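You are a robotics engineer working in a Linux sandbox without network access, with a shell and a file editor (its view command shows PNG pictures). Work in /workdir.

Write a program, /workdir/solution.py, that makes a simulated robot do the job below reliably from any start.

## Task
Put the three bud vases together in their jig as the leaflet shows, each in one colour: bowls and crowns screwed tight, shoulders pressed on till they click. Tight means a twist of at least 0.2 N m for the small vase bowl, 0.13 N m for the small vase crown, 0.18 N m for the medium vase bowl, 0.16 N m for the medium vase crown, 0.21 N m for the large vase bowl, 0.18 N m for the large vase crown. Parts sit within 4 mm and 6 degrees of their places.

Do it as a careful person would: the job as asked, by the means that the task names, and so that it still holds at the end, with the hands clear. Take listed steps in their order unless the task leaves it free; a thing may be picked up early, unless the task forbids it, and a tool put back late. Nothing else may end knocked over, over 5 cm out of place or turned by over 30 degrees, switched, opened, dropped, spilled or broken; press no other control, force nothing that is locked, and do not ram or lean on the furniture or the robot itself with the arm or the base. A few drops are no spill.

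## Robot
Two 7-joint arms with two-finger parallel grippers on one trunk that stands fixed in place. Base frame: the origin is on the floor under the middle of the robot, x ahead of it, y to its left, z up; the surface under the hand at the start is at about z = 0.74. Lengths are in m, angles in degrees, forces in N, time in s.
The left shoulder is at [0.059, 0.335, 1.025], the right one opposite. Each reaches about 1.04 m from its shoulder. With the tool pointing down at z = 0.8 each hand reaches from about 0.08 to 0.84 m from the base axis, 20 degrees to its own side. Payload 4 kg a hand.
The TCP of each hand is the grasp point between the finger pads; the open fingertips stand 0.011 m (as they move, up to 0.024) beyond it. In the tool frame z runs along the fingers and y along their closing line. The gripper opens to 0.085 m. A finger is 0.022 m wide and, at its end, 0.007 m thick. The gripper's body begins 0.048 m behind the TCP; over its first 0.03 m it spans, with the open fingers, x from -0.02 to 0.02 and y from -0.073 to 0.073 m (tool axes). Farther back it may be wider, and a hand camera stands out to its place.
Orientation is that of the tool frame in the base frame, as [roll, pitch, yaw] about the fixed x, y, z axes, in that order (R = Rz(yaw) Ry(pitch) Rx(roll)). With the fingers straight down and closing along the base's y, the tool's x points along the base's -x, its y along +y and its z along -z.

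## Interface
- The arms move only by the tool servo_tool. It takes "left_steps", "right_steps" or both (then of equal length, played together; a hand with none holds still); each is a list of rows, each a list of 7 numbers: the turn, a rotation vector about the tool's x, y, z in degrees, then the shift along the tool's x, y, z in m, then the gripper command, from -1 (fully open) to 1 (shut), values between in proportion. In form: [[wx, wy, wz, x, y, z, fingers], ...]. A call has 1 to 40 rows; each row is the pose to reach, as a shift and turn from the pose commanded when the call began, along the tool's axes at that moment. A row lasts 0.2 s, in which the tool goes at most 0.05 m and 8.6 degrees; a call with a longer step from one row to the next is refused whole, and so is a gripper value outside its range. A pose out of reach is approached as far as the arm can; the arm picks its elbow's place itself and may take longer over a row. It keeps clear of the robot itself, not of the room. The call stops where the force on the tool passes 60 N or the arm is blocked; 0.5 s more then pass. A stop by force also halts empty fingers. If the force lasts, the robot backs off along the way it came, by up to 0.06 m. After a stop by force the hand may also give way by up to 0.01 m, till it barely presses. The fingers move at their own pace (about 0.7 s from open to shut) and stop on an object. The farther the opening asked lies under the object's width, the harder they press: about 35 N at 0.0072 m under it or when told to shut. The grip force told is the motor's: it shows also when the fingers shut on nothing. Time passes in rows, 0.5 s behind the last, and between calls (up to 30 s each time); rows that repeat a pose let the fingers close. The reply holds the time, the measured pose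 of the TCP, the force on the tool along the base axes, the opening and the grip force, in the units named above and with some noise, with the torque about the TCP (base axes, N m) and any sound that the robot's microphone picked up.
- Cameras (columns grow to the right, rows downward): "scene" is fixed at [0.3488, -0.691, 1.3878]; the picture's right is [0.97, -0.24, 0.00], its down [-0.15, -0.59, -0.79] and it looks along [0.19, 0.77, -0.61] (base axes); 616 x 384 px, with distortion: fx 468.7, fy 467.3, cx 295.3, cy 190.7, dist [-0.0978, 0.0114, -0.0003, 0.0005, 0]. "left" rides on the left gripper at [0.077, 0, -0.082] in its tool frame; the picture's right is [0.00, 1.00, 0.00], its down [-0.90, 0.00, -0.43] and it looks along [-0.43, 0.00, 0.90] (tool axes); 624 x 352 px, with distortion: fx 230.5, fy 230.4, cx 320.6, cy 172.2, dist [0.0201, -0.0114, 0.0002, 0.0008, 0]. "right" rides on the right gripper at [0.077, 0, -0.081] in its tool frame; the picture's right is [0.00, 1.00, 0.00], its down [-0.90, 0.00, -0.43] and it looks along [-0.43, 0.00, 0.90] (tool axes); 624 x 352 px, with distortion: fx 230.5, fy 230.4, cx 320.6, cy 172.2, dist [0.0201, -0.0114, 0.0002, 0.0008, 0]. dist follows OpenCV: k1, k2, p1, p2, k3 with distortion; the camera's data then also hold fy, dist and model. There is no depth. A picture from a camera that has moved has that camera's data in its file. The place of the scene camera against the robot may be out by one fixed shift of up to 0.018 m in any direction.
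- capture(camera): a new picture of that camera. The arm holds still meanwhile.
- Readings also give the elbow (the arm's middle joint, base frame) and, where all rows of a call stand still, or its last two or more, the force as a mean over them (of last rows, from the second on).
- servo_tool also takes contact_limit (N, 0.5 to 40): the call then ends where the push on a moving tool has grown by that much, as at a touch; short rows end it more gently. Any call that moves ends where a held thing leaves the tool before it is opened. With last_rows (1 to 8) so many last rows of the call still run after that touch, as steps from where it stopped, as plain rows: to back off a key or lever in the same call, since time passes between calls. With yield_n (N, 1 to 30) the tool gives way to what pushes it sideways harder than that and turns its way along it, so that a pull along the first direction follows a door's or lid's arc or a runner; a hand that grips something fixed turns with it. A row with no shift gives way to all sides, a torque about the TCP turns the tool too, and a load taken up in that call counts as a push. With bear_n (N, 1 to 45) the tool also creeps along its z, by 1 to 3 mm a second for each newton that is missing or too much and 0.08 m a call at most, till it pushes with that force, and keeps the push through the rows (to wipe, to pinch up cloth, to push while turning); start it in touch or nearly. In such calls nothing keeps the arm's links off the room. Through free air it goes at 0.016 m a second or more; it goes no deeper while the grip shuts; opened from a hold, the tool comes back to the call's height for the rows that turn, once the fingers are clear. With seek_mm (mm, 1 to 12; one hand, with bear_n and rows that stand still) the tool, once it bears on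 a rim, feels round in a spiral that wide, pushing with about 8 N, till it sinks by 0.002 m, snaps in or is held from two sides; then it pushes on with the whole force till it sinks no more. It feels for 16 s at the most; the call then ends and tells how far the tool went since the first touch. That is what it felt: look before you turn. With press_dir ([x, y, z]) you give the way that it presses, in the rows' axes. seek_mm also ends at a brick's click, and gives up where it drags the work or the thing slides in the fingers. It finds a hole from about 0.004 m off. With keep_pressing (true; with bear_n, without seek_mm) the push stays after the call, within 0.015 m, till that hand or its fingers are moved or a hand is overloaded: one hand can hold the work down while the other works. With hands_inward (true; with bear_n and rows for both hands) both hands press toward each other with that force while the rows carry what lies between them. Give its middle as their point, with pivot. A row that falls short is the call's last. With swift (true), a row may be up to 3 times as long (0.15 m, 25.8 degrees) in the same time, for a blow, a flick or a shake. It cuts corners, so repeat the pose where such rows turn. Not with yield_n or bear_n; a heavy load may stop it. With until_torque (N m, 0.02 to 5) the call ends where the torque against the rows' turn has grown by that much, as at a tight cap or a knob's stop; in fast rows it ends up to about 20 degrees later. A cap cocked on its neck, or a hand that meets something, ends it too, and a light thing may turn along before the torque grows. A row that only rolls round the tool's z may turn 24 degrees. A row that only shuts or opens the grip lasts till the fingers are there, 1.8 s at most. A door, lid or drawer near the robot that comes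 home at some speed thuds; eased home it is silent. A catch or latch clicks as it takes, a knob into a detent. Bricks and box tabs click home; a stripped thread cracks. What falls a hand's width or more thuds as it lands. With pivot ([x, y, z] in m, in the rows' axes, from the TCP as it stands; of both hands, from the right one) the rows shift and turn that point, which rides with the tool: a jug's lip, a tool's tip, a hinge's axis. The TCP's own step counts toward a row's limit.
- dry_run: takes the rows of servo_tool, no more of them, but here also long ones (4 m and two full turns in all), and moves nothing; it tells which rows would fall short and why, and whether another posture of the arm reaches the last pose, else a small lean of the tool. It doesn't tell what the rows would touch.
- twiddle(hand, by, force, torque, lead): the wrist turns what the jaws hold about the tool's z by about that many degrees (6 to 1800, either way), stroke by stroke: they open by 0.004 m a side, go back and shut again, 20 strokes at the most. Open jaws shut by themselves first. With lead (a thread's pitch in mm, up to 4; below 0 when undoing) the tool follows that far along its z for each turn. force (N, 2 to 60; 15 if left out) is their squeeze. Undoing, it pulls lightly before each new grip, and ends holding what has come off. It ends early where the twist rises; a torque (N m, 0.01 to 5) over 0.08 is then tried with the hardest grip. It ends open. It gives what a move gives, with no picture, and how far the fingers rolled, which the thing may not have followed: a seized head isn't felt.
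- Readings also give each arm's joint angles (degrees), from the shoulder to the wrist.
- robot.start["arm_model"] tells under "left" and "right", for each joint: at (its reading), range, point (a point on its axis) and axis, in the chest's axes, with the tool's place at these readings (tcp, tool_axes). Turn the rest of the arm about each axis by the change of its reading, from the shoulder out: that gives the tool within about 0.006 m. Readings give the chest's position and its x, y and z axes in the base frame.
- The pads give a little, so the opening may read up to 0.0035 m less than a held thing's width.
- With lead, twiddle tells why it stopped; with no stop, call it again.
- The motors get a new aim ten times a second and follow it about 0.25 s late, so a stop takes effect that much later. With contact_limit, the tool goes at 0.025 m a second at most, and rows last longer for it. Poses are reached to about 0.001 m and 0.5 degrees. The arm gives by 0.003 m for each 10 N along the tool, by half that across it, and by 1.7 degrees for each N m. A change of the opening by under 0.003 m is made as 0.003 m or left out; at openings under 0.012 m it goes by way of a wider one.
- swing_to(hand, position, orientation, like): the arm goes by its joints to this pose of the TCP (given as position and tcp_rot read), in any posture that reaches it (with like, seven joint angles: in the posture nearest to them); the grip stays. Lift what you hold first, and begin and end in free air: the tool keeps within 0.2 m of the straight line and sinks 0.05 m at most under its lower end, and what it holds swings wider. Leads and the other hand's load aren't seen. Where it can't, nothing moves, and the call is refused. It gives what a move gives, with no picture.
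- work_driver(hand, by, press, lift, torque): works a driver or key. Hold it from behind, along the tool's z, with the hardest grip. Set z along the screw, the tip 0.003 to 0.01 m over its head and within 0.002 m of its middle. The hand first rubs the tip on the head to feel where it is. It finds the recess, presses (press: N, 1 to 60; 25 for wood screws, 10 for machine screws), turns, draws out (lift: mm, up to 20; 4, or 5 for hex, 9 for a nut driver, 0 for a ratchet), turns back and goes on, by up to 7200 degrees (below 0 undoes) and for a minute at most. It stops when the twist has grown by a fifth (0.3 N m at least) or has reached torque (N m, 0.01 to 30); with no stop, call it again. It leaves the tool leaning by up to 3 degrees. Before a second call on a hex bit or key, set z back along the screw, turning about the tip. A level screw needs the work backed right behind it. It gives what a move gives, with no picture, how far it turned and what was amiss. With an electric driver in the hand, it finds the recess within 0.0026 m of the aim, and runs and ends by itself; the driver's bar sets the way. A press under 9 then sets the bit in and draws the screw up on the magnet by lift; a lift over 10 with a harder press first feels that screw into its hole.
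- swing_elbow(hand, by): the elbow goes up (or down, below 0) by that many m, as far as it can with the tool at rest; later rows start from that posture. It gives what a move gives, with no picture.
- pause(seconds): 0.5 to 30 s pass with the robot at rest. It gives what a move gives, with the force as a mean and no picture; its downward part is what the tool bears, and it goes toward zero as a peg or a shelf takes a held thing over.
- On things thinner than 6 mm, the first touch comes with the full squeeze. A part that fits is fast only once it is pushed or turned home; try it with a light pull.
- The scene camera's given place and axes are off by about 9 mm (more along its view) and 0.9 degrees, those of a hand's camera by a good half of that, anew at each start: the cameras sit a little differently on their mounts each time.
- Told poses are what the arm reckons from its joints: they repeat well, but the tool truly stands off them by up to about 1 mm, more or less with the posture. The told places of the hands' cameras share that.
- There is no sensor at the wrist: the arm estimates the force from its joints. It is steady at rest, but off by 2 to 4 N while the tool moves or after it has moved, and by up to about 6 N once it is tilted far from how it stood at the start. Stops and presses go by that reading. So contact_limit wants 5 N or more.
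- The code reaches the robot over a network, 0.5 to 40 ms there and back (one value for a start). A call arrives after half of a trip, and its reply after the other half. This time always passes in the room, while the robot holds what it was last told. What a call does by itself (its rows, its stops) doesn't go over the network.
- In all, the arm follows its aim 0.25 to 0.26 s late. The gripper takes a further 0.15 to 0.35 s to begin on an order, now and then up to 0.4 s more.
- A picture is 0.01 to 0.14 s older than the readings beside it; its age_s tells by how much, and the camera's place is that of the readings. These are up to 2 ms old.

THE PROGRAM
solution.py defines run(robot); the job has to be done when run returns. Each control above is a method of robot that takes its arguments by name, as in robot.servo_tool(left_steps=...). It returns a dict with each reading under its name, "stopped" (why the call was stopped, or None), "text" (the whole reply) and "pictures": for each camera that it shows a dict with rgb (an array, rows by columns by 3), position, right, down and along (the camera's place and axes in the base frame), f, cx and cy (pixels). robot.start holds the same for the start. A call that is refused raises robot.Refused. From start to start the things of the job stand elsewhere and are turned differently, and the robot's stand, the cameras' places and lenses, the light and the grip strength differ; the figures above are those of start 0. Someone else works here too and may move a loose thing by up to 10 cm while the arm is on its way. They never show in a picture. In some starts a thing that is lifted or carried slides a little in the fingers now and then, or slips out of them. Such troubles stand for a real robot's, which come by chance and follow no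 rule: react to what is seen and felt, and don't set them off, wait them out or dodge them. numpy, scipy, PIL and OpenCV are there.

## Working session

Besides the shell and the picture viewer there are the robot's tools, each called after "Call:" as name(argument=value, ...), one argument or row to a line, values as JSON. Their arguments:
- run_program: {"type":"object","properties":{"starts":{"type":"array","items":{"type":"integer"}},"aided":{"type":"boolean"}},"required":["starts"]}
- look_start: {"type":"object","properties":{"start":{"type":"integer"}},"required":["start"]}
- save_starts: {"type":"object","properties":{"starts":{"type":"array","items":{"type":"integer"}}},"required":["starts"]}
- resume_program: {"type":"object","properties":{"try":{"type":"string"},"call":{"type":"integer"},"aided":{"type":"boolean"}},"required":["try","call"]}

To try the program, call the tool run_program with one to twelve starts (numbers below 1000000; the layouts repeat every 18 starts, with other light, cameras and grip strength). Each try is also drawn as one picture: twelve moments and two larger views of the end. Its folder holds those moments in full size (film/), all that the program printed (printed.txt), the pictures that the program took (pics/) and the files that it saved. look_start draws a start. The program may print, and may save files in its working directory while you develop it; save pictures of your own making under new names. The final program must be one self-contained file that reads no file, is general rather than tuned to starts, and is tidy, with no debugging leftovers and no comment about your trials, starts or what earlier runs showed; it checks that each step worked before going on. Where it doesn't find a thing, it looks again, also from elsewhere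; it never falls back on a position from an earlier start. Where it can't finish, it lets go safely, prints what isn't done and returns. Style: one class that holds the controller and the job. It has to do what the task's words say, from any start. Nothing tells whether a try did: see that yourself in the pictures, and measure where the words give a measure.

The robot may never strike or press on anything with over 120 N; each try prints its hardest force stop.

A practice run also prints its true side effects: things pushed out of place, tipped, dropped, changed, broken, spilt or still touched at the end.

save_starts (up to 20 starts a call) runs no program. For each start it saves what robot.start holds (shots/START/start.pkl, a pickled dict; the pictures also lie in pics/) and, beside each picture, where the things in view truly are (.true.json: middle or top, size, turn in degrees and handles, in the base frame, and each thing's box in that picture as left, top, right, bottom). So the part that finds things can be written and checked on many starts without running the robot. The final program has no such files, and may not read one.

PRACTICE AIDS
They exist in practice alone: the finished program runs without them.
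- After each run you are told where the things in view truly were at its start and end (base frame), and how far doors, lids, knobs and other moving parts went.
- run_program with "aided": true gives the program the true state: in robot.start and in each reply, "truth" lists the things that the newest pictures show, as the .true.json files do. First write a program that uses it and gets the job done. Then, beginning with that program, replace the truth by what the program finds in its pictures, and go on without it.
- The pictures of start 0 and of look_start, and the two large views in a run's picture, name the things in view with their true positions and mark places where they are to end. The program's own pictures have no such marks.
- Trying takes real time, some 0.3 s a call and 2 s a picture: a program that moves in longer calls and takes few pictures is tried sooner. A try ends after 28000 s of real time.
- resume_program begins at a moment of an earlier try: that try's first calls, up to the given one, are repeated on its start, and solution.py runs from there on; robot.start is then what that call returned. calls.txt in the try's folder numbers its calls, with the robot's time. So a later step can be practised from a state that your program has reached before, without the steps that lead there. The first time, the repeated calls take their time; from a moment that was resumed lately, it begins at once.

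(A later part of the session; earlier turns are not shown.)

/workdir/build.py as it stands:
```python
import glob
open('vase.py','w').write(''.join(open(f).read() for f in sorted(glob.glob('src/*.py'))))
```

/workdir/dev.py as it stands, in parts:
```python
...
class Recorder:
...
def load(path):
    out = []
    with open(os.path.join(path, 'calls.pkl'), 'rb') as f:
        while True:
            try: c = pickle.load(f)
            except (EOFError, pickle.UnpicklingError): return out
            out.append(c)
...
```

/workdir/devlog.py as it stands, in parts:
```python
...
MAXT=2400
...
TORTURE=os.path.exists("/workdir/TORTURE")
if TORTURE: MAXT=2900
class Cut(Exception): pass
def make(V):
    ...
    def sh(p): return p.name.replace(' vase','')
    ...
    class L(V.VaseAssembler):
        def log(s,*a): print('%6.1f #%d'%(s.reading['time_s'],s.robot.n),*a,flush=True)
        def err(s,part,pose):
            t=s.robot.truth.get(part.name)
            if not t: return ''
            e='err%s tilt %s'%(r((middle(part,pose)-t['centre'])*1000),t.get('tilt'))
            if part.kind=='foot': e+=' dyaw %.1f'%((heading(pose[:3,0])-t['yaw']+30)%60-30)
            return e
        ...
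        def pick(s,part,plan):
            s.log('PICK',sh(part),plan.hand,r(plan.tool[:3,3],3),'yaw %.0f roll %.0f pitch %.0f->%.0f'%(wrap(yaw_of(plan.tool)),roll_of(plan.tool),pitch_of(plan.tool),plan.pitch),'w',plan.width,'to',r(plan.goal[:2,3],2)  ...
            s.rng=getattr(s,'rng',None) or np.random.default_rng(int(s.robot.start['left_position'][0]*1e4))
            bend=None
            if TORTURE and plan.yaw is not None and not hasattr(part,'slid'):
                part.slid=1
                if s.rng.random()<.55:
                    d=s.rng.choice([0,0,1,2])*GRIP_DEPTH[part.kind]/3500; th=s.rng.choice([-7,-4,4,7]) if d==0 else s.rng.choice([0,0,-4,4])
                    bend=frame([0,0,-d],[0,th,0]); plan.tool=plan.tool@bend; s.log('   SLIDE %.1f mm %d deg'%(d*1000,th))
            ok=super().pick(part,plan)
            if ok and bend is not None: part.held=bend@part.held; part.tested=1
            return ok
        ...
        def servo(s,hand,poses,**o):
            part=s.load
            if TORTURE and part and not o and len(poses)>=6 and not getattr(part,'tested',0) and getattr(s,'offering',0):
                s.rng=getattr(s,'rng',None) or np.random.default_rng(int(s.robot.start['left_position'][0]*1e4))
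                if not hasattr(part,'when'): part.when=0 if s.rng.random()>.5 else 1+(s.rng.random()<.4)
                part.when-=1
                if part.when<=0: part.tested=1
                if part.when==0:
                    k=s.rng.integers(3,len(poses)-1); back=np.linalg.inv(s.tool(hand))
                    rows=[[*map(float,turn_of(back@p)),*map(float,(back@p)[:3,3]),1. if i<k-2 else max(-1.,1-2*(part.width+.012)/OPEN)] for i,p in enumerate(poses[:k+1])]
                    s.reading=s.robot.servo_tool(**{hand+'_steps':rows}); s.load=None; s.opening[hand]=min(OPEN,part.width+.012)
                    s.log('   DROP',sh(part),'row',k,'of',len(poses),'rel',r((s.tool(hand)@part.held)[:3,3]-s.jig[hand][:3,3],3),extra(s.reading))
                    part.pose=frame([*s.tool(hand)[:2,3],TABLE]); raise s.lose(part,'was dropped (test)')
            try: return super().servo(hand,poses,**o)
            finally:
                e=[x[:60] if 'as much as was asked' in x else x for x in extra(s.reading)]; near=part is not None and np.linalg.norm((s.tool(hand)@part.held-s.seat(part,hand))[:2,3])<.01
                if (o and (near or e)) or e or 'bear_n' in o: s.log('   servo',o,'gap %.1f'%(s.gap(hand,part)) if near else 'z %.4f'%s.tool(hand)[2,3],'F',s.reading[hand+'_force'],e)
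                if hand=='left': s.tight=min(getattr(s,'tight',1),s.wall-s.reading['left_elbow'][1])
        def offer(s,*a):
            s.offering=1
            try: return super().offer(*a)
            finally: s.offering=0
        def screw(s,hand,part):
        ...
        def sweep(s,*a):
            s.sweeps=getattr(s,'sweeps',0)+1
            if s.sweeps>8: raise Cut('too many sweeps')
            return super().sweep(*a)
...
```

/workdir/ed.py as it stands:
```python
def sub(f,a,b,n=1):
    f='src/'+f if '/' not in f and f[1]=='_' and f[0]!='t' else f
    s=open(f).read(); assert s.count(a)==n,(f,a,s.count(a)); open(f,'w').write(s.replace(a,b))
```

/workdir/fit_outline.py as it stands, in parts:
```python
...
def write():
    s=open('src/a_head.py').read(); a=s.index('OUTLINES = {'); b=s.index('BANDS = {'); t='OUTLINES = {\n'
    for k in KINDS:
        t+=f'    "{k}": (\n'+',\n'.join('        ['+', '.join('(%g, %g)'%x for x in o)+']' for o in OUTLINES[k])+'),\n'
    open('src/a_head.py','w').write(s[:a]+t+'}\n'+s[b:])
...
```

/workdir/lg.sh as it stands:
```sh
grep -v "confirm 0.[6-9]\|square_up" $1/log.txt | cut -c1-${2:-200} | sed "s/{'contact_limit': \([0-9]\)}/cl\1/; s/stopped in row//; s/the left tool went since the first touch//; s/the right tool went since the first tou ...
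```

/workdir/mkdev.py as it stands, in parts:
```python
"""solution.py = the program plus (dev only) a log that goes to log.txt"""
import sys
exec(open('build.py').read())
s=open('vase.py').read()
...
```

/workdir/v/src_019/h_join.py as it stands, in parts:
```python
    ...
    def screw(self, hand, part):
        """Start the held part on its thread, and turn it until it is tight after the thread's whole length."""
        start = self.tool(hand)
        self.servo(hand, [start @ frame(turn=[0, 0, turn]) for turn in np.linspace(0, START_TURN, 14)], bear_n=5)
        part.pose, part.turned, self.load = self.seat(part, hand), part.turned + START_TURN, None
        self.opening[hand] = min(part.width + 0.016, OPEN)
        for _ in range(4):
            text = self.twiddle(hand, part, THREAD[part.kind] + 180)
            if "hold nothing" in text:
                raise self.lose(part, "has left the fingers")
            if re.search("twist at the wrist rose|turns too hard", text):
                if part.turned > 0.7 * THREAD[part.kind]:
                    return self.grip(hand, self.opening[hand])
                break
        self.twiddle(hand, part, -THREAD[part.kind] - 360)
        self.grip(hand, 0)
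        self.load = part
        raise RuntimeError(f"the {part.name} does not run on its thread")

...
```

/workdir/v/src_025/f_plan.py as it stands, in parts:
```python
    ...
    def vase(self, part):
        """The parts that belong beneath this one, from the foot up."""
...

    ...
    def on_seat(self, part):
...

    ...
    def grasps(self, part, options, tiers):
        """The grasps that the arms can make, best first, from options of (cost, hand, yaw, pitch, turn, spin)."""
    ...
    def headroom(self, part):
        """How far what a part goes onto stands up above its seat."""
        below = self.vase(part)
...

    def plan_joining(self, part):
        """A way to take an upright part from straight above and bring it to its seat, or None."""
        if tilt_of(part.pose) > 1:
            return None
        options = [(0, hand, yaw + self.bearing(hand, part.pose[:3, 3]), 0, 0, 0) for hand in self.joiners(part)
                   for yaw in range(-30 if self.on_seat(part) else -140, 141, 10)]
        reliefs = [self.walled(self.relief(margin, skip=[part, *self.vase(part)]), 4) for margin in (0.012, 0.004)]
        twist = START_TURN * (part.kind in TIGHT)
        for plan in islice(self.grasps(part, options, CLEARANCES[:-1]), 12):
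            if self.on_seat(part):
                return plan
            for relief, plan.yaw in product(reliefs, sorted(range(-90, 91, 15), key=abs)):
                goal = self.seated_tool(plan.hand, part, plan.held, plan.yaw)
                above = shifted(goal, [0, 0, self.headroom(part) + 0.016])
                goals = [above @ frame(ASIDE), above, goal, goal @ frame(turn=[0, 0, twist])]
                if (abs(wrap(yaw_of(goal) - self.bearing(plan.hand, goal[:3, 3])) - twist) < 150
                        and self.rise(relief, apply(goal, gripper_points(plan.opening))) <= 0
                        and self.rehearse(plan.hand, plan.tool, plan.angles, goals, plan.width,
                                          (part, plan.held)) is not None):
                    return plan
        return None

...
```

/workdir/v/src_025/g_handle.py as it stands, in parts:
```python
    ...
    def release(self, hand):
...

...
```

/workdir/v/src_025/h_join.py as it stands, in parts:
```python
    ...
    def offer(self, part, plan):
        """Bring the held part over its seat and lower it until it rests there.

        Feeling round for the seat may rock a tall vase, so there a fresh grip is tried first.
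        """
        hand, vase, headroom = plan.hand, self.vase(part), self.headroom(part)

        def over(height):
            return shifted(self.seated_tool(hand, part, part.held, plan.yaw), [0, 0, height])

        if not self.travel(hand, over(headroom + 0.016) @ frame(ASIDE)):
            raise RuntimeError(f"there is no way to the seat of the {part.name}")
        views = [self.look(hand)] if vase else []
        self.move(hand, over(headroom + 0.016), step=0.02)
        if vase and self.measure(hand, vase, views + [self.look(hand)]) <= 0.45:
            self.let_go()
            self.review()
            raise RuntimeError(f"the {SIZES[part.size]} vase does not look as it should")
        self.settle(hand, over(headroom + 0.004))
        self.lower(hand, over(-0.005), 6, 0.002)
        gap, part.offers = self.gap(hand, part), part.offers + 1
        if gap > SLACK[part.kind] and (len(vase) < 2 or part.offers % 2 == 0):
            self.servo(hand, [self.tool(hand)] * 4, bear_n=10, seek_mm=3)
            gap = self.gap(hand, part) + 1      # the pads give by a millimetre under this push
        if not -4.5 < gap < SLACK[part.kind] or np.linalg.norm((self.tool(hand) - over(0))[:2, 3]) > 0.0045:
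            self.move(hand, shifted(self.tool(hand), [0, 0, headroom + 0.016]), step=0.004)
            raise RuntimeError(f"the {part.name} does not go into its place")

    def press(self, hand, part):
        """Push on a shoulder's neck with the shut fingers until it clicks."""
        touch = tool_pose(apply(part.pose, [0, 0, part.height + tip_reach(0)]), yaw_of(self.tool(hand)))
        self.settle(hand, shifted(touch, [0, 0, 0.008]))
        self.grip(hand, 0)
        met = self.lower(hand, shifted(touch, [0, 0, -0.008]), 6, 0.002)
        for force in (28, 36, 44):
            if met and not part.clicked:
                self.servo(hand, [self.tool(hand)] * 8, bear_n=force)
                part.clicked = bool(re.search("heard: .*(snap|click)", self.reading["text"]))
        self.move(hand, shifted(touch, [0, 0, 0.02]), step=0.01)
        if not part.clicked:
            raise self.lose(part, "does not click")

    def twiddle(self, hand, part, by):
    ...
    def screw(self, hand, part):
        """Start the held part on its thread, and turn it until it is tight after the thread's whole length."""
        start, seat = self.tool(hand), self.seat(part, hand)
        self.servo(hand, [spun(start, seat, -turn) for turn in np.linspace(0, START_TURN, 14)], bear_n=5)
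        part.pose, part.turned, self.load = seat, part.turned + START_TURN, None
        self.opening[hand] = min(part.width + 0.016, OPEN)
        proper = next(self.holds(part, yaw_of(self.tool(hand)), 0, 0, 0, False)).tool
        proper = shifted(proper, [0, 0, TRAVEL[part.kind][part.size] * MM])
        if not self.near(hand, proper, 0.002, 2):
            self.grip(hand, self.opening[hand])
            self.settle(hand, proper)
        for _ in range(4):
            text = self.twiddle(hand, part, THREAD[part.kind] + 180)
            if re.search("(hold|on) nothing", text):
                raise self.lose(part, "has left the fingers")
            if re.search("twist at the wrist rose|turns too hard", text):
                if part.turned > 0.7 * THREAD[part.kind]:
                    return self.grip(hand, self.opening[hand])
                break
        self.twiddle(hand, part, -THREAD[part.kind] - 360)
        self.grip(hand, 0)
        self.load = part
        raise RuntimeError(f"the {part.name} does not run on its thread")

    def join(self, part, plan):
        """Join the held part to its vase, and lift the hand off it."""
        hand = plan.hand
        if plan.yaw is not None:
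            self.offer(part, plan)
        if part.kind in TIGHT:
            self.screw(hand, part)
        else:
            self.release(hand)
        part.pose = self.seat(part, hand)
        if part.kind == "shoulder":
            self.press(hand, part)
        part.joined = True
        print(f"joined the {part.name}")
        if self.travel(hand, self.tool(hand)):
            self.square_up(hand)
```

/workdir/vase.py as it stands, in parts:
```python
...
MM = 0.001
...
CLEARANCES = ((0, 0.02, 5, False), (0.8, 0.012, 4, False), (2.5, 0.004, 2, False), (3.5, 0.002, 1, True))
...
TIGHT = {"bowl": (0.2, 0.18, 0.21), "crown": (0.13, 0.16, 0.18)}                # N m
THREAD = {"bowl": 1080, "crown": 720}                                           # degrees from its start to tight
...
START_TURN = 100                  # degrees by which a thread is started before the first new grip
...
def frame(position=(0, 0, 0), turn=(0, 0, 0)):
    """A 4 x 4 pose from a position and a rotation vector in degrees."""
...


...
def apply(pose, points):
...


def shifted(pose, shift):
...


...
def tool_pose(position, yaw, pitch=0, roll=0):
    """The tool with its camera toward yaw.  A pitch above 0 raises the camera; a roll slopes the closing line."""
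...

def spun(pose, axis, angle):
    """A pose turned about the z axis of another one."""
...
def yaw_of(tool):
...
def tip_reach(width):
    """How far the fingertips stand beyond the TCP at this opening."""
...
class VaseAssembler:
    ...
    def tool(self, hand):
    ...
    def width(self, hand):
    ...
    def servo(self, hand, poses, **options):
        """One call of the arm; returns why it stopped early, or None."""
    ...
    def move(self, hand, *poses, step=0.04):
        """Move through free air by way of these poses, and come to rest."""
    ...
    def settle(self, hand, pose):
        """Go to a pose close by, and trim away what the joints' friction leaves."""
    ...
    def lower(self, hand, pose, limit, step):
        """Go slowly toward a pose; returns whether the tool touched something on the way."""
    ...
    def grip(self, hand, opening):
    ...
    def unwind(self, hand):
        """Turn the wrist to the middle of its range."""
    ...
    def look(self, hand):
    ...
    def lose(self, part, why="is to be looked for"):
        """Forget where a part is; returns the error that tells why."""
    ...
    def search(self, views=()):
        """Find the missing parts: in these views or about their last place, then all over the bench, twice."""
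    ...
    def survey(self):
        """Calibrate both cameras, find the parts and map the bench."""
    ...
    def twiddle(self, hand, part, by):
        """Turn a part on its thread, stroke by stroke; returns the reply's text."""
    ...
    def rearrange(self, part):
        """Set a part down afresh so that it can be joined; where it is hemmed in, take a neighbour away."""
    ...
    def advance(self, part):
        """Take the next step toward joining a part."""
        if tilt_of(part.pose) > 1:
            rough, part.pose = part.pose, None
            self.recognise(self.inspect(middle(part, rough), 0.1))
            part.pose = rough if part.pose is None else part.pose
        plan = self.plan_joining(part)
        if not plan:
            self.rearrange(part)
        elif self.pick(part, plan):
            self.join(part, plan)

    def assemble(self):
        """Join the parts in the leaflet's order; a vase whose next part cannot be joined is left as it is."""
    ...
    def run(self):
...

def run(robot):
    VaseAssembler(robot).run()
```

```bash
cd /workdir && rm -f TORTURE && cat > exp1.py <<'E'
import devlog, dev, numpy as np, traceback
def main(robot,V):
    L=devlog.make(V); globals().update({k:v for k,v in vars(V).items() if not k.startswith('__')})
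    class K(L):
        def tell(s,hand,what):
            s.robot.truth.clear(); s.look(hand)
            s.log('   EXP',what,'tool z %.4f'%s.tool(hand)[2,3],'F',s.reading[hand+'_force'],'T',s.reading[hand+'_torque'][2],{n.split()[2]:(round(t['centre'][2],4),t.get('yaw')) for n,t in s.robot.truth.items() if n.startswith('small vase') and abs(t['centre'][1]-s.seat(s.parts[0])[1,3])<.02 and abs(t['centre'][0]-s.seat(s.parts[0])[0,3])<.02})
        def screw(s,hand,part):
            seat=s.seat(part,hand)
            def up(mm): s.move(hand,shifted(s.tool(hand),[0,0,mm*MM]),step=.002)
            def down(): s.lower(hand,shifted(start,[0,0,-.003]),6,.002)
            start=s.tool(hand); s.tell(hand,'start')
            up(5); s.tell(hand,'straight up 5'); 
            s.servo(hand,[spun(s.tool(hand),seat,a) for a in np.linspace(0,30,6)]+[spun(s.tool(hand),seat,30)]*2); s.tell(hand,'then back 30')
            s.servo(hand,[spun(s.tool(hand),seat,-a) for a in np.linspace(0,30,6)]+[spun(s.tool(hand),seat,-30)]*2)
            down(); s.tell(hand,'down')
            for turn in (20,70):
                t=s.tool(hand)
                s.servo(hand,[spun(t,seat,a) for a in np.linspace(0,turn,turn//7+2)]+[spun(t,seat,turn)]*2); s.tell(hand,'back %d'%turn)
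                up(5); s.tell(hand,'up 5')
                s.move(hand,shifted(start,[0,0,.005])); down(); s.tell(hand,'down')
            t=s.tool(hand)
            s.servo(hand,[shifted(spun(t,seat,70*a),[0,0,.005*a]) for a in [*np.linspace(0,1,14),1,1]]); s.tell(hand,'back 70 while rising 5')
            s.move(hand,shifted(start,[0,0,.005])); down(); s.tell(hand,'down')
            s.servo(hand, [s.tool(hand)] * 4, bear_n=10, seek_mm=3); s.log(s.reading['text'].split('\n')[-4:]); s.tell(hand,'seek')
            s.log(s.twiddle(hand,part,-200).split('\n')[-4:]); s.tell(hand,'twiddle back w %.4f'%s.width(hand))
            s.grip(hand,0); up(5); s.tell(hand,'up 5'); s.move(hand,shifted(start,[0,0,.005])); down(); s.tell(hand,'down')
            return super().screw(hand,part)
    robot=dev.Recorder(robot); A=K(robot)
    try:
        A.survey(); A.abandoned=[p for p in A.parts if p.size]
        A.assemble()
    except Exception: print(traceback.format_exc())
E
cat > mkexp.py <<'E'
import sys
exec(open('build.py').read())
s=open('vase.py').read()
s=s[:s.index('def run(robot):')]+'''def run(robot):
    import sys, contextlib; sys.path.insert(0, '/workdir'); import %s as e
    with open('log.txt', 'w') as f, contextlib.redirect_stdout(f):
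        e.main(robot, SimpleNamespace(**globals()))
'''%sys.argv[1]
open('solution.py','w').write(s)
E
python3 mkexp.py exp1
```

```text
(no output)
```

Call:
run_program(
  starts=[12],
  aided=true,
)

```text
start 12: the program ran to its end; ended at 1436 s after 490 calls; force stops 0; side effects: none; picture: runs/026_start12/film.png
truly, at the start (base frame, m): small vase foot middle [0.365, 0.338, 0.768], turned 101.0 degrees; small vase stem middle [0.654, -0.125, 0.75], turned 65.0 degrees; medium vase foot middle [0.558, 0.309, 0.771], turned 144.0 degrees; medium vase stem middle [0.697, 0.353, 0.751], turned -176.0 degrees; large vase foot middle [0.614, 0.402, 0.774], turned 114.0 degrees; large vase stem middle [0.732, 0.042, 0.753], turned 13.0 degrees; small vase bowl middle [0.498, -0.115, 0.757], turned -43.0 degrees; small vase shoulder middle [0.499, -0.202, 0.759], turned 101.0 degrees; small vase crown middle [0.445, 0.101, 0.754], turned 147.0 degrees; medium vase bowl middle [0.394, -0.177, 0.759], turned -110.0 degrees; medium vase shoulder middle [0.454, 0.258, 0.762], turned -47.0 degrees; medium vase crown middle [0.853, -0.135, 0.755], turned 74.0 degrees; large vase bowl middle [0.78, -0.234, 0.761], turned -172.0 degrees; large vase shoulder middle [0.692, 0.283, 0.764], turned 57.0 degrees; large vase crown middle [0.724, 0.191, 0.757], turned 32.0 degrees; leaflet middle [0.911, 0.157, 0.873], turned -89.0 degrees
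truly, at the end (base frame, m): small vase foot middle [0.576, 0.156, 0.774], turned 27.0 degrees; small vase stem middle [0.582, 0.146, 0.775], turned 31.0 degrees; medium vase foot middle [0.381, 0.119, 0.771], turned 113.0 degrees; medium vase stem middle [0.697, 0.353, 0.751], turned -176.0 degrees; large vase foot middle [0.614, 0.402, 0.774], turned 114.0 degrees; large vase stem middle [0.732, 0.042, 0.753], turned 13.0 degrees; small vase bowl middle [0.595, 0.123, 0.777], turned -155.0 degrees; small vase shoulder middle [0.611, 0.095, 0.78], turned -153.0 degrees; small vase crown middle [0.555, 0.191, 0.765], turned 55.0 degrees; medium vase bowl middle [0.394, -0.177, 0.759], turned -110.0 degrees; medium vase shoulder middle [0.458, 0.361, 0.762], turned -52.0 degrees; medium vase crown middle [0.853, -0.135, 0.755], turned 74.0 degrees; large vase bowl middle [0.78, -0.234, 0.761], turned -172.0 degrees; large vase shoulder middle [0.692, 0.283, 0.764], turned 57.0 degrees; large vase crown middle [0.724, 0.191, 0.757], turned 32.0 degrees; leaflet middle [0.911, 0.157, 0.873], turned -89.0 degrees
```

```bash
cd /workdir; ./lg.sh runs/026_start12 330 | grep -v "seated\|recognise" | head -90
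```

```text
  86.8 #50    jig [0.5609, 0.0803] [0.5614, 0.0807] wall 0.676 tilted []
  86.8 #50 PICK small foot left [0.364, 0.339, 0.8] yaw 1 roll -0 pitch 0->0 w 0.005 to seat
 122.9 #66    servo cl6 gap 0.1 F [-0.9, 0.3, 1.3] [' 9  touch']
joined the small vase foot
 126.0 #68 PICK small stem right [0.654, -0.124, 0.767] yaw 20 roll -0 pitch 0->0 w 0.02 to [0.44, -0.04]
 149.7 #79    servo cl6 z 0.7671 F [-2.7, -0.6, -0.6] [' 13  touch']
 151.2 #80 PICK small stem left [0.438, -0.04, 0.767] yaw -45 roll -0 pitch 0->0 w 0.02 to seat
 176.2 #94    measure 0.84 [-0.1, -0.1] err[-1.1, 0.2, -0.6] tilt 0 dyaw -1.0 | held err[-2.0, -0.6, -0.0] tilt 0
 184.2 #99    servo cl6 gap 0.2 F [-0.5, 2.1, -0.1] [' 18  touch']
joined the small vase stem
 187.1 #101 PICK small bowl left [0.497, -0.115, 0.78] yaw -106 roll -0 pitch 0->0 w 0.044 to seat
 207.1 #115    measure 0.82 [-0.1, 0.3] err[-2.1, -0.5, 0.3] tilt 0 | held err[-1.0, -2.0, 0.6] tilt 0
 213.0 #120    servo cl6 gap 0.2 F [0.2, 1.0, 0.6] [' 7  touch']
 213.0 #121    EXP start tool z 0.8417 F [0.2, 1.0, 0.6] T 0.07 {'foot': (0.778, 90.0), 'stem': (0.79, 124.0), 'bowl': (0.818, 63.0)}
 214.6 #123    EXP straight up 5 tool z 0.8457 F [0.7, 1.6, -3.6] T -0.04 {'foot': (0.782, 90.0), 'stem': (0.794, 124.0), 'bowl': (0.823, 63.0)}
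 216.8 #125    EXP then back 30 tool z 0.8473 F [0.2, 1.8, 2.5] T 0.05 {'foot': (0.783, 117.0), 'stem': (0.795, 151.0), 'bowl': (0.824, 93.0)}
 220.5 #127    servo cl6 gap -0.1 F [1.2, 0.9, 3.2] []
 220.5 #128    EXP down tool z 0.8414 F [1.2, 0.9, 3.2] T 0.07 {'foot': (0.778, 91.0), 'stem': (0.789, 124.0), 'bowl': (0.818, 63.0)}
 222.3 #130    EXP back 20 tool z 0.8409 F [-0.7, -0.2, 3.0] T -0.26 {'foot': (0.778, 94.0), 'stem': (0.79, 128.0), 'bowl': (0.818, 69.0)}
 223.9 #132    EXP up 5 tool z 0.8446 F [-0.6, 0.0, -2.1] T -0.02 {'foot': (0.778, 92.0), 'stem': (0.789, 125.0), 'bowl': (0.822, 70.0)}
 227.0 #134    servo cl6 gap -0.4 F [-0.2, -0.1, 1.3] []
 227.0 #135    EXP down tool z 0.8411 F [-0.2, -0.1, 1.3] T 0.21 {'foot': (0.778, 92.0), 'stem': (0.79, 125.0), 'bowl': (0.818, 50.0)}
 230.4 #137    EXP back 70 tool z 0.8396 F [-0.7, 0.5, -0.4] T -0.51 {'foot': (0.778, 94.0), 'stem': (0.79, 127.0), 'bowl': (0.819, 52.0)}
 232.0 #139    EXP up 5 tool z 0.8446 F [-0.5, 0.5, 0.2] T 0.01 {'foot': (0.778, 93.0), 'stem': (0.789, 126.0), 'bowl': (0.824, 52.0)}
 236.5 #141    servo cl6 gap -2.0 F [-0.6, 2.0, 2.1] []
 236.5 #142    EXP down tool z 0.8395 F [-0.6, 2.0, 2.1] T 0.09 {'foot': (0.778, 91.0), 'stem': (0.79, 123.0), 'bowl': (0.818, -18.0)}
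 240.3 #144    EXP back 70 while rising 5 tool z 0.8443 F [1.6, 2.4, 0.0] T 0.11 {'foot': (0.778, 92.0), 'stem': (0.789, 124.0), 'bowl': (0.823, 23.0)}
 244.8 #146    servo cl6 gap -1.7 F [-0.4, 1.7, 1.2] []
 244.8 #147    EXP down tool z 0.8398 F [-0.4, 1.7, 1.2] T 0.11 {'foot': (0.778, 91.0), 'stem': (0.79, 128.0), 'bowl': (0.818, -47.0)}
 262.0 #148    servo {'bear_n': 10, 'seek_mm': 3} gap -2.1 F [-2.8, 2.0, 9.0] [': [0.0014, 0.0001, -0.0004]']
 262.0 #148 ["left joints allow a turn about the tool's z of: [240.0, -200.0]", ': [0.0014, 0.0001, -0.0004]', 'chest position: [-0.0002, 0.0001, 1.0249]', 'chest axes: [[1.0, 0.0, 0.0003], [0.0, 1.0, 0.0], [-0.0003, 0.0, 1.0]]']
 262.0 #149    EXP seek tool z 0.8394 F [-2.8, 2.0, 9.0] T -0.09 {'foot': (0.778, 91.0), 'stem': (0.79, 128.0), 'bowl': (0.819, -48.0)}
 305.2 #150    twiddle -200 ['fingers rolled: -199.0', 'strokes: 4']
 305.2 #150 ['chest position: [-0.0, 0.0001, 1.0249]', 'chest axes: [[1.0, 0.0, 0.0], [0.0, 1.0, 0.0], [0.0, 0.0, 1.0]]', 'fingers rolled: -199.0', 'strokes: 4']
 305.2 #151    EXP twiddle back w 0.0644 tool z 0.8402 F [-1.2, 0.5, 0.1] T 0.06 {'foot': (0.778, 93.0), 'stem': (0.789, 130.0), 'bowl': (0.818, -45.0)}
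 308.5 #154    EXP up 5 tool z 0.8450 F [-0.4, 0.0, -0.9] T -0.13 {'foot': (0.782, 93.0), 'stem': (0.794, 130.0), 'bowl': (0.823, -45.0)}
 311.6 #156    servo cl6 gap 4.6 F [-0.1, 1.3, -0.6] [' 5  touch']
 311.6 #157    EXP down tool z 0.8461 F [-0.1, 1.3, -0.6] T 0.01 {'foot': (0.783, 77.0), 'stem': (0.795, 114.0), 'bowl': (0.824, -61.0)}
 315.1 #158    servo {'bear_n': 5} gap 4.6 F [-1.0, 2.3, 4.8] []
 383.6 #163    twiddle 1260 ['fingers rolled: 840.0', 'strokes: 6']
 424.4 #164    twiddle 1260 ['fingers rolled: 296.0', 'strokes: 4', 'stopped: the twist at the wrist rose to the torque asked for']
joined the small vase bowl
 427.0 #166 PICK small shoulder left [0.498, -0.201, 0.764] yaw -51 roll -0 pitch 0->0 w 0.043 to seat
 449.5 #181    measure 0.90 [-0.7, -0.3] err[-1.7, -0.0, 0.1] tilt 0 | held err[-1.5, -0.2, -0.0] tilt 0
 455.4 #186    servo cl6 gap 0.2 F [-0.5, 1.1, 2.9] [' 7  touch']
 464.4 #192    servo cl6 z 0.8917 F [-0.5, 2.1, 0.7] [' 7  touch']
 466.6 #193    servo {'bear_n': 28} z 0.8907 F [-4.4, 3.0, 28.5] ['heard: snap']
joined the small vase shoulder
 471.7 #197 PICK small crown left [0.444, 0.102, 0.779] yaw -31 roll -0 pitch 0->0 w 0.037 to seat
 487.9 #210    measure 0.79 [-0.7, -0.9] err[-1.7, -0.6, -0.0] tilt 0 | held err[-1.5, -0.2, 0.1] tilt 0
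 494.1 #215    servo cl6 gap -0.1 F [-0.5, -0.5, 1.0] [' 8  touch']
 494.1 #216    EXP start tool z 0.9030 F [-0.5, -0.5, 1.0] T 0.18 {'foot': (0.778, -30.0), 'stem': (0.789, 7.0), 'bowl': (0.816, 138.0), 'shoulder': (0.848, 152.0), 'crown': (0.877, 178.0)}
 495.7 #218    EXP straight up 5 tool z 0.9073 F [-1.5, 2.0, -2.1] T -0.11 {'foot': (0.782, -30.0), 'stem': (0.794, 7.0), 'bowl': (0.82, 138.0), 'shoulder': (0.852, 152.0), 'crown': (0.881, 178.0)}
 497.9 #220    EXP then back 30 tool z 0.9089 F [0.6, 0.3, 4.2] T -0.1 {'foot': (0.783, -3.0), 'stem': (0.795, 34.0), 'bowl': (0.822, 165.0), 'shoulder': (0.854, 179.0), 'crown': (0.883, -152.0)}
 501.4 #222    servo cl6 gap 5.7 F [-0.1, 0.8, 1.4] [' 4  touch']
 501.4 #223    EXP down tool z 0.9088 F [-0.1, 0.8, 1.4] T 0.08 {'foot': (0.783, -5.0), 'stem': (0.795, 32.0), 'bowl': (0.822, 163.0), 'shoulder': (0.854, 177.0), 'crown': (0.883, 178.0)}
 503.2 #225    EXP back 20 tool z 0.9086 F [1.3, 0.9, 1.9] T 0.03 {'foot': (0.783, 15.0), 'stem': (0.795, 52.0), 'bowl': (0.822, -177.0), 'shoulder': (0.854, -163.0), 'crown': (0.883, -162.0)}
 504.8 #227    EXP up 5 tool z 0.9136 F [-0.3, 2.2, -1.5] T -0.18 {'foot': (0.788, 16.0), 'stem': (0.8, 52.0), 'bowl': (0.826, -177.0), 'shoulder': (0.858, -162.0), 'crown': (0.887, -161.0)}
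 507.7 #229    servo cl6 gap 5.8 F [-1.2, 0.2, -0.3] [' 4  touch']
 507.7 #230    EXP down tool z 0.9089 F [-1.2, 0.2, -0.3] T 0.14 {'foot': (0.783, -4.0), 'stem': (0.795, 33.0), 'bowl': (0.822, 164.0), 'shoulder': (0.854, 178.0), 'crown': (0.883, 178.0)}
 511.0 #232    EXP back 70 tool z 0.9089 F [-2.5, 1.9, -2.2] T -0.02 {'foot': (0.783, 59.0), 'stem': (0.795, 96.0), 'bowl': (0.822, -133.0), 'shoulder': (0.854, -119.0), 'crown': (0.883, -112.0)}
 512.6 #234    EXP up 5 tool z 0.9134 F [-0.2, 2.7, -2.8] T -0.08 {'foot': (0.788, 59.0), 'stem': (0.8, 96.0), 'bowl': (0.826, -133.0), 'shoulder': (0.858, -118.0), 'crown': (0.887, -112.0)}
 516.9 #236    servo cl6 gap 5.7 F [-1.2, 3.1, 0.7] [' 4  touch']
 516.9 #237    EXP down tool z 0.9088 F [-1.2, 3.1, 0.7] T 0.03 {'foot': (0.784, -11.0), 'stem': (0.795, 26.0), 'bowl': (0.822, 157.0), 'shoulder': (0.854, 172.0), 'crown': (0.883, 178.0)}
 520.7 #239    EXP back 70 while rising 5 tool z 0.9127 F [-1.6, 0.8, -0.2] T 0.03 {'foot': (0.787, 58.0), 'stem': (0.799, 95.0), 'bowl': (0.826, -134.0), 'shoulder': (0.858, -119.0), 'crown': (0.887, -112.0)}
 525.0 #241    servo cl6 gap 5.8 F [-0.6, 1.9, 0.3] [' 4  touch']
 525.0 #242    EXP down tool z 0.9089 F [-0.6, 1.9, 0.3] T 0.08 {'foot': (0.783, -11.0), 'stem': (0.795, 26.0), 'bowl': (0.822, 157.0), 'shoulder': (0.854, 171.0), 'crown': (0.883, 178.0)}
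 542.2 #243    servo {'bear_n': 10, 'seek_mm': 3} gap 4.6 F [-3.7, 0.0, 8.9] [': [0.0018, 0.0014, -0.001]']
 542.2 #243 ["left joints allow a turn about the tool's z of: [230.0, -200.0]", ': [0.0018, 0.0014, -0.001]', 'chest position: [-0.0003, 0.0001, 1.0246]', 'chest axes: [[1.0, 0.0, 0.0002], [0.0, 1.0, 0.0001], [-0.0002, -0.0001, 1.0]]']
 542.2 #244    EXP seek tool z 0.9077 F [-3.7, 0.0, 8.9] T -0.04 {'foot': (0.783, -10.0), 'stem': (0.795, 27.0), 'bowl': (0.822, 158.0), 'shoulder': (0.854, 172.0), 'crown': (0.883, 177.0)}
 551.5 #245    twiddle -200 ['fingers rolled: -180.0', 'strokes: 2', 'stopped: it has come off its thread and is still held']
 551.5 #245 ['chest axes: [[1.0, 0.0, 0.0], [0.0, 1.0, 0.0], [0.0, 0.0, 1.0]]', 'fingers rolled: -180.0', 'strokes: 2', 'stopped: it has come off its thread and is still held']
 551.5 #246    EXP twiddle back w 0.0363 tool z 0.9129 F [-0.6, 0.1, 0.4] T -0.11 {'foot': (0.782, -8.0), 'stem': (0.793, 28.0), 'bowl': (0.819, 160.0), 'shoulder': (0.851, 174.0), 'crown': (0.888, -3.0)}
 554.2 #249    EXP up 5 tool z 0.9188 F [0.2, 1.1, -0.6] T -0.18 {'foot': (0.782, -8.0), 'stem': (0.793, 28.0), 'bowl': (0.819, 160.0), 'shoulder': (0.851, 174.0), 'crown': (0.894, -3.0)}
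 556.3 #250    servo {} gap 13.3 F [-1.3, 1.9, -0.5] ['left hand out of reach, approached as far as the arm can: row 6 (row 6: joint 6, 7 at its end (1 is at the shoulder); short by 0.001 m and 9.0 degrees)']
 556.3 #251    servo {} gap 13.3 F [-1.3, 1.9, -0.5] ['left hand out of reach, approached as far as the arm can: row 6 (row 6: joint 6, 7 at its end (1 is at the shoulder); short by 0.001 m and 9.0 degrees)']
setback: row 1 steps farther than a row can; nothing moved
 566.6 #252    servo cl6 gap -66.4 F [-0.9, -0.2, -0.4] []
 568.3 #253    servo cl6 gap -71.8 F [0.5, 0.6, 1.2] [' 6  touch']
 572.5 #255    servo {} z 0.9429 F [-0.3, 0.4, 0.1] ['left hand out of reach, approached as far as the arm can: row 4 (row 4: joint 6, 7 at its end (1 is at the shoulder); short by 0.033 m and 0.0 degrees)']
 689.9 #280    found small crown [0.541, 0.21, 0.772] tilt 137 err[-5.7, 12.1, -3.7] tilt 21
 721.3 #286 PICK small crown left [0.534, 0.215, 0.787] yaw 128 roll -10 pitch -19->-20 w 0.02 to [0.42, 0.15]
 738.8 #288    confirm 0.00 [0.0, 0.0] err[-5.7, 12.1, -3.7] tilt 21 w 0.0313
 743.3 #291    confirm 0.00 [0.0, 0.0] err[-3.7, 8.1, -2.7] tilt 59 w 0.0313
setback: the small vase crown is not between the fingers
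 940.4 #355    found small crown [0.54, 0.202, 0.744] tilt 31 err[-10.3, 5.9, -9.5] tilt 59
 964.0 #361    plan_moving small crown False 2.6s
 987.0 #362    plan_moving small crown False 2.7s
 987.0 #362 PICK medium shoulder left [0.453, 0.259, 0.763] yaw 9 roll -0 pitch 0->0 w 0.051 to [0.46, 0.36]
1009.3 #375    servo cl6 z 0.7650 F [-0.7, -0.8, 1.2] [' 13  touch']
```

```bash
cd /workdir
grep -n "large foot\|large stem" runs/025_start109/log.txt | head; sed -n 1,200p runs/025_start109/log.txt | awk '/PICK large foot/,/PICK small bowl/' | cut -c1-260 | head -60; python3 - <<'E'
import dev,glob
for r in sorted(glob.glob('runs/025_start1*'))[:4]:
    for i,c in enumerate(dev.load(r)):
        if isinstance(c[2],dict) and c[1].get('seek_mm'):
            print(r[-3:],i,[l[:260] for l in c[2]['text'].split('\n') if not l.startswith(('left_','right_','chest','time_s','left joints','right joints'))])
E
```

```text
35: 237.4 #129 PICK large foot left [0.401, 0.186, 0.81] yaw -24 roll -0 pitch 0->0 w 0.008 to seat
93: 491.3 #266 PICK large stem right [0.54, -0.256, 0.771] yaw 9 roll -0 pitch 0->0 w 0.021 to seat
 237.4 #129 PICK large foot left [0.401, 0.186, 0.81] yaw -24 roll -0 pitch 0->0 w 0.008 to seat
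 237.4 #129    SLIDE 5.7 mm -4 deg
 240.4 #131    confirm 0.89 [-0.0, -0.1] err[0.8, -1.1, -0.2] tilt 0 dyaw -0.0 w 0.0300
 243.9 #134    confirm 0.89 [0.4, 0.2] err[1.2, -0.9, -0.2] tilt 0 dyaw 0.6 w 0.0300
 249.4 #140    confirm 0.90 [-0.3, -0.5] err[0.9, -1.4, -0.2] tilt 0 dyaw 0.7 w 0.0077
 262.5 #148    servo {'contact_limit': 6} gap -0.2 F [-1.5, 1.1, 1.2] ['stopped in row 8  touch']
joined the large vase foot
 265.4 #150 PICK small stem right [0.634, -0.061, 0.767] yaw 5 roll -0 pitch 0->0 w 0.02 to seat
 265.4 #150    SLIDE 0.0 mm -4 deg
 275.2 #153    confirm 0.73 [0.1, 0.7] err[0.7, 0.0, -0.4] tilt 0 w 0.0365
 280.3 #156    confirm 0.84 [-0.5, -0.3] err[0.1, -0.3, -0.4] tilt 0 w 0.0365
 285.8 #162    confirm 0.87 [0.7, -0.2] err[-0.2, -0.5, -0.4] tilt 0 w 0.0199
 287.5 #163    servo {} z 0.8541 F [1.0, -0.3, -0.2] ['stopped in row 6 : the held thing left the tool']
setback: the small vase stem slipped out of the fingers
 301.6 #170    seated small stem False [0.65, 0.71]
 301.6 #170    seated small stem False [0.65, 0.71]
 301.6 #170 recognise 3 views 1s missing [] moved []
 301.6 #170    found small stem [0.643, -0.031, 0.748] tilt 76 err[0.4, -0.1, -0.1] tilt 107
 319.8 #176    seated small stem False [0.64, 0.77]
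 319.8 #176 recognise 3 views 1s missing [] moved []
 319.8 #176    found small stem [0.642, -0.032, 0.747] tilt 75 err[0.3, -0.2, -0.1] tilt 107
 319.8 #176 PICK small stem right [0.639, -0.04, 0.771] yaw 27 roll -0 pitch 0->0 w 0.023 to [0.44, -0.04]
 326.3 #178    confirm 0.74 [-0.1, 0.1] err[0.2, -0.1, -0.1] tilt 107 w 0.0324
 331.2 #181    confirm 0.79 [0.1, -0.3] err[0.3, -0.4, -0.1] tilt 107 w 0.0324
 333.9 #184    confirm 0.77 [0.5, 0.1] err[0.8, -0.3, -0.1] tilt 107 w 0.0228
 342.3 #186    servo {'contact_limit': 6} z 0.7707 F [-0.7, -1.0, 1.4] ['stopped in row 12  touch']
 361.9 #194    seated small stem False [0.46, 0.55]
 361.9 #194    seated small stem False [0.46, 0.55]
 361.9 #194 recognise 3 views 1s missing [] moved []
 361.9 #194    found small stem [0.429, -0.043, 0.748] tilt 76 err[-0.3, -0.4, -0.1] tilt 107
 379.7 #200    seated small stem False [0.55, 0.67]
 379.7 #200 recognise 3 views 1s missing [] moved []
 379.7 #200    found small stem [0.43, -0.044, 0.747] tilt 74 err[-0.2, -0.7, -0.1] tilt 107
 379.7 #200 PICK small stem right [0.439, -0.045, 0.768] yaw -6 roll -0 pitch -0->60 w 0.02 to [0.41, -0.04]
 386.1 #202    confirm 0.78 [0.5, -0.1] err[0.3, -0.7, -0.1] tilt 107 w 0.0360
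 390.8 #205    confirm 0.84 [0.1, 0.1] err[0.4, -0.7, -0.1] tilt 107 w 0.0360
 396.5 #211    confirm 0.84 [0.4, -1.0] err[0.8, -1.7, -0.1] tilt 107 w 0.0199
 419.6 #221    seated small stem False [0.46, 0.56]
 419.6 #221    seated small stem False [0.46, 0.56]
 419.6 #221 recognise 3 views 2s missing [] moved []
 419.6 #221    found small stem [0.419, -0.04, 0.74] tilt 0 err[0.3, 0.1, -0.4] tilt 180
 419.6 #221 PICK small stem right [0.419, -0.04, 0.767] yaw 39 roll -0 pitch 0->0 w 0.02 to seat
 425.5 #223    confirm 0.81 [-0.2, -0.2] err[0.0, -0.1, -0.4] tilt 180 w 0.0360
 430.2 #226    confirm 0.85 [0.1, -0.3] err[0.1, -0.4, -0.4] tilt 180 w 0.0360
 433.9 #230    confirm 0.88 [0.4, -0.2] err[0.5, -0.6, -0.4] tilt 180 w 0.0199
 438.8 #234    measure 0.78 [-0.7, -0.3] err[0.6, -0.8, -0.6] tilt 0 dyaw 0.0 | held err[0.5, -0.7, -0.2] tilt 180
 447.1 #239    servo {'contact_limit': 6} gap 0.2 F [1.7, 0.4, 0.4] ['stopped in row 19  touch']
joined the small vase stem
 451.4 #242    square_up right [34.0, 57.0, -12.0, 52.0, 11.0, 72.0, -45.0] [41.0, 56.0, 4.0, 52.0, -3.0, 72.0, -37.0] []
 451.4 #242 PICK medium stem left [0.593, 0.27, 0.769] yaw -7 roll -0 pitch 0->0 w 0.02 to seat
 451.4 #242    SLIDE 1.7 mm 0 deg
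 459.6 #244    square_up right [-11.0, -2.0, 20.0, 110.0, 0.0, 72.0, 31.0] [-31.0, -1.0, 1.0, 109.0, -0.0, 72.0, 31.0] []
 462.9 #246    confirm 0.79 [0.2, 0.1] err[0.7, -0.7, 0.4] tilt 0 w 0.0360
 468.1 #249    confirm 0.86 [-0.0, -0.0] err[0.7, -0.8, 0.4] tilt 0 w 0.0360
 473.7 #255    confirm 0.88 [0.3, -0.3] err[0.9, -1.1, 0.4] tilt 0 w 0.0209
 480.1 #259    measure 0.87 [-0.6, -0.5] err[-0.4, -0.6, -0.6] tilt 0 dyaw -0.1 | held err[0.9, -0.7, 2.1] tilt 0
 488.5 #264    servo {'contact_limit': 6} gap 2.1 F [-0.6, -0.6, 0.7] ['stopped in row 19  touch']
joined the medium vase stem
 491.3 #266 PICK large stem right [0.54, -0.256, 0.771] yaw 9 roll -0 pitch 0->0 w 0.021 to seat
 491.3 #266    SLIDE 1.7 mm -4 deg
108 68 ['the left tool went since the first touch: [-0.0015, -0.0016, -0.0051]', 'stopped in row 4 (left hand): it sank and bears again, or is held from two sides; the commanded pose is now the measured one']
108 105 ['the left tool went since the first touch: [0.0012, -0.0005, -0.0001]']
109 70 ['the left tool went since the first touch: [-0.0017, 0.0001, -0.0051]', 'stopped in row 4 (left hand): it sank and bears again, or is held from two sides; the commanded pose is now the measured one']
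109 126 ['the left tool went since the first touch: [-0.0016, -0.0004, -0.0001]']
111 71 ['the left tool went since the first touch: [-0.001, 0.0, -0.0012]']
111 156 ['the left tool went since the first touch: [0.0021, 0.0011, -0.026]', 'stopped in row 4 (left hand): it sank and bears again, or is held from two sides; the commanded pose is now the measured one']
113 66 ['the left tool went since the first touch: [0.0006, 0.0003, -0.0011]']
```

```bash
cd /workdir && cat ed.py && python3 - <<'E'
from ed import sub
sub('h_join.py','''            self.move(hand, shifted(self.tool(hand), [0, 0, headroom + 0.016]), step=0.004)
            raise RuntimeError(f"the {part.name} does not go into its place")

    def press(self, hand, part):
        """Push on a shoulder's neck with the shut fingers until it clicks."""
        touch = tool_pose(apply(part.pose, [0, 0, part.height + tip_reach(0)]), yaw_of(self.tool(hand)))
        self.settle(hand, shifted(touch, [0, 0, 0.008]))
        self.grip(hand, 0)
        met = self.lower(hand, shifted(touch, [0, 0, -0.008]), 6, 0.002)
        for force in (28, 36, 44):
            if met and not part.clicked:
                self.servo(hand, [self.tool(hand)] * 8, bear_n=force)
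                part.clicked = bool(re.search("heard: .*(snap|click)", self.reading["text"]))
        self.move(hand, shifted(touch, [0, 0, 0.02]), step=0.01)
        if not part.clicked:
            raise self.lose(part, "does not click")
''','''            self.withdraw(hand, part)
            raise RuntimeError(f"the {part.name} does not go into its place")

    def withdraw(self, hand, part):
        """Lift the held part off its seat.  A thread would take the vase along unless it is turned back."""
        tool, seat, turn = self.tool(hand), self.seat(part, hand), 40 * (part.kind in TIGHT)
        self.servo(hand, [shifted(spun(tool, seat, turn * t), [0, 0, 0.003 * t]) for t in np.linspace(0, 1, 12)])
        self.move(hand, shifted(self.tool(hand), [0, 0, self.headroom(part) + 0.013]), step=0.004)

    def feel_top(self, hand, part):
        """Lay the shut fingers on a seated part; returns how many mm its top is higher than it should be."""
        touch = tool_pose(apply(part.pose, [0, 0, part.height + tip_reach(0)]), yaw_of(self.tool(hand)))
        self.settle(hand, shifted(touch, [0, 0, 0.009]))
        self.grip(hand, 0)
        self.lower(hand, shifted(touch, [0, 0, -0.008]), 6, 0.002)
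        return (self.tool(hand) - touch)[2, 3] / MM

    def check_foot(self, hand, part):
        """A foot that has caught on its pocket's rim stands too high."""
        height = self.feel_top(hand, part)
        self.move(hand, shifted(self.tool(hand), [0, 0, 0.02]), step=0.01)
        if abs(height) > 1.8:
            raise self.lose(part, "does not sit in its pocket")

    def check_stem(self, hand, part):
        """A stem that has missed its rod is gone when the fingers shut again."""
        opening = self.opening[hand]
        self.grip(hand, 0)
        width = self.width(hand)
        self.grip(hand, opening)
        if abs(width - part.width) > 0.005:
            raise self.lose(part, "is not on its rod")

    def press(self, hand, part):
        """Push on a shoulder's neck until it clicks."""
        height = self.feel_top(hand, part)
        for force in (28, 36, 44):
            if height > -5 and not part.clicked:
                self.servo(hand, [self.tool(hand)] * 8, bear_n=force)
                part.clicked = bool(re.search("heard: .*(snap|click)", self.reading["text"]))
        self.move(hand, shifted(self.tool(hand), [0, 0, 0.02]), step=0.01)
        if not part.clicked:
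            raise self.lose(part, "does not click")
''')
sub('h_join.py','''        self.twiddle(hand, part, -THREAD[part.kind] - 360)
        self.grip(hand, 0)
        self.load = part
        raise''','''        if "come off" not in self.twiddle(hand, part, -THREAD[part.kind] - 360):
            self.unwind(hand)
        self.grip(hand, 0)
        self.load = part
        self.withdraw(hand, part)
        self.unwind(hand)
        raise''')
sub('h_join.py','''        if part.kind in TIGHT:
            self.screw(hand, part)
        else:
            self.release(hand)
        part.pose = self.seat(part, hand)
        if part.kind == "shoulder":
            self.press(hand, part)
''','''        if part.kind not in TIGHT:
            self.release(hand)
        part.pose = self.seat(part, hand)
        secure = {"foot": self.check_foot, "stem": self.check_stem, "shoulder": self.press}.get(part.kind, self.screw)
        secure(hand, part)
''')
sub('h_join.py','''        start, seat = self.tool(hand), self.seat(part, hand)
        self.servo(hand, [spun(start, seat, -turn) for turn in np.linspace(0, START_TURN, 14)], bear_n=5)
        part.pose, part.turned, self.load = seat, part.turned + START_TURN, None
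''','''        start = self.tool(hand)
        self.servo(hand, [spun(start, part.pose, -turn) for turn in np.linspace(0, START_TURN, 14)], bear_n=5)
        part.turned, self.load = part.turned + START_TURN, None
''')
sub('f_plan.py','''        twist = START_TURN * (part.kind in TIGHT)
        for plan in islice(self.grasps(part, options, CLEARANCES[:-1]), 12):
            if self.on_seat(part):
                return plan
''','''        twist = START_TURN * (part.kind in TIGHT)
        for plan in islice(self.grasps(part, options, CLEARANCES[:-1]), 12):
            if self.on_seat(part) and part.kind != "foot":
                return plan
''')
E
sed -n 1,30p src/h_join.py >/dev/null; grep -n "def let_go" -A18 src/g_handle.py | head -5; python3 build.py; python3 lint.py
```

```text
def sub(f,a,b,n=1):
    f='src/'+f if '/' not in f and f[1]=='_' and f[0]!='t' else f
    s=open(f).read(); assert s.count(a)==n,(f,a,s.count(a)); open(f,'w').write(s.replace(a,b))
60:    def let_go(self):
61-        """After a setback: set down what is held, or open the empty fingers a little."""
62-        hand, part = self.busy, self.load
63-        if part:
64-            tool = self.tool(hand)
long lines: []
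```

```bash
cd /workdir && python3 - <<'E'
from ed import sub
sub('f_plan.py','''if self.on_seat(part) and part.kind != "foot":''','''if self.on_seat(part):''')
sub('h_join.py','''        """A foot that has caught on its pocket's rim stands too high."""
''','''        """A foot that has caught on its pocket's rim stands too high; it is set on the table to right itself."""
''')
sub('h_join.py','''            raise self.lose(part, "does not sit in its pocket")
''','''            self.rearrange(part)
            raise RuntimeError(f"the {part.name} did not sit in its pocket")
''')
s=open('devlog.py').read()
s=s.replace('''if TORTURE: MAXT=2900''','''MODE=open("/workdir/TORTURE").read().strip() if TORTURE else ''
if TORTURE: MAXT=2900 if not MODE else 2100''')
s=s.replace('''                    bend=frame([0,0,-d],[0,th,0])''','''                    if MODE and part.kind in TIGHT: d,th=.0028,0
                    bend=frame([0,0,-d],[0,th,0])''')
s=s.replace('''            if TORTURE and part and not o and len(poses)>=6''','''            if TORTURE and not MODE and part and not o and len(poses)>=6''')
s=s.replace('''            try: return super().offer(*a)
''','''            part,plan=a
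            try:
                super().offer(*a)
                if MODE and part.kind in ('foot','stem') and not hasattr(part,'missed') and s.rng.random()<.45:
                    part.missed=1; t=s.tool(plan.hand); ang=s.rng.uniform(0,6.28); d=(.004 if part.kind=='foot' else .017)*np.array([np.cos(ang),np.sin(ang),0]); up=np.array([0,0,s.headroom(part)+.004])
                    s.log('   MISS',sh(part),r(d*1000)); s.move(plan.hand,shifted(t,up),step=.005); s.move(plan.hand,shifted(t,up+d)); s.lower(plan.hand,shifted(t,d+[0,0,.004]),6,.002)
                    if part.kind=='stem': s.grip(plan.hand,.04); s.move(plan.hand,shifted(t,[0,0,.004]))
''')
s=s.replace('''        def screw(s,hand,part):''','''        def feel_top(s,hand,part):
            h=super().feel_top(hand,part); s.log('   top',sh(part),'%.1f'%h); return h
        def withdraw(s,hand,part):
            super().withdraw(hand,part)
            if TORTURE: s.look(hand); s.log('   withdrew',sh(part),[(p.kind,s.err(p,p.pose)) for p in s.vase(part)[-2:]])
        def screw(s,hand,part):''')
s=s.replace("if s.sweeps>8:","if s.sweeps>6:")
open('devlog.py','w').write(s)
E
echo slides > TORTURE; python3 mkdev.py; python3 lint.py; python3 -c "import ast;ast.parse(open('devlog.py').read())"; sed -n '/def check_foot/,/def press/p' src/h_join.py
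```

```text
long lines: []
    def check_foot(self, hand, part):
        """A foot that has caught on its pocket's rim stands too high; it is set on the table to right itself."""
        height = self.feel_top(hand, part)
        self.move(hand, shifted(self.tool(hand), [0, 0, 0.02]), step=0.01)
        if abs(height) > 1.8:
            self.rearrange(part)
            raise RuntimeError(f"the {part.name} did not sit in its pocket")

    def check_stem(self, hand, part):
        """A stem that has missed its rod is gone when the fingers shut again."""
        opening = self.opening[hand]
        self.grip(hand, 0)
        width = self.width(hand)
        self.grip(hand, opening)
        if abs(width - part.width) > 0.005:
            raise self.lose(part, "is not on its rod")

    def press(self, hand, part):
```

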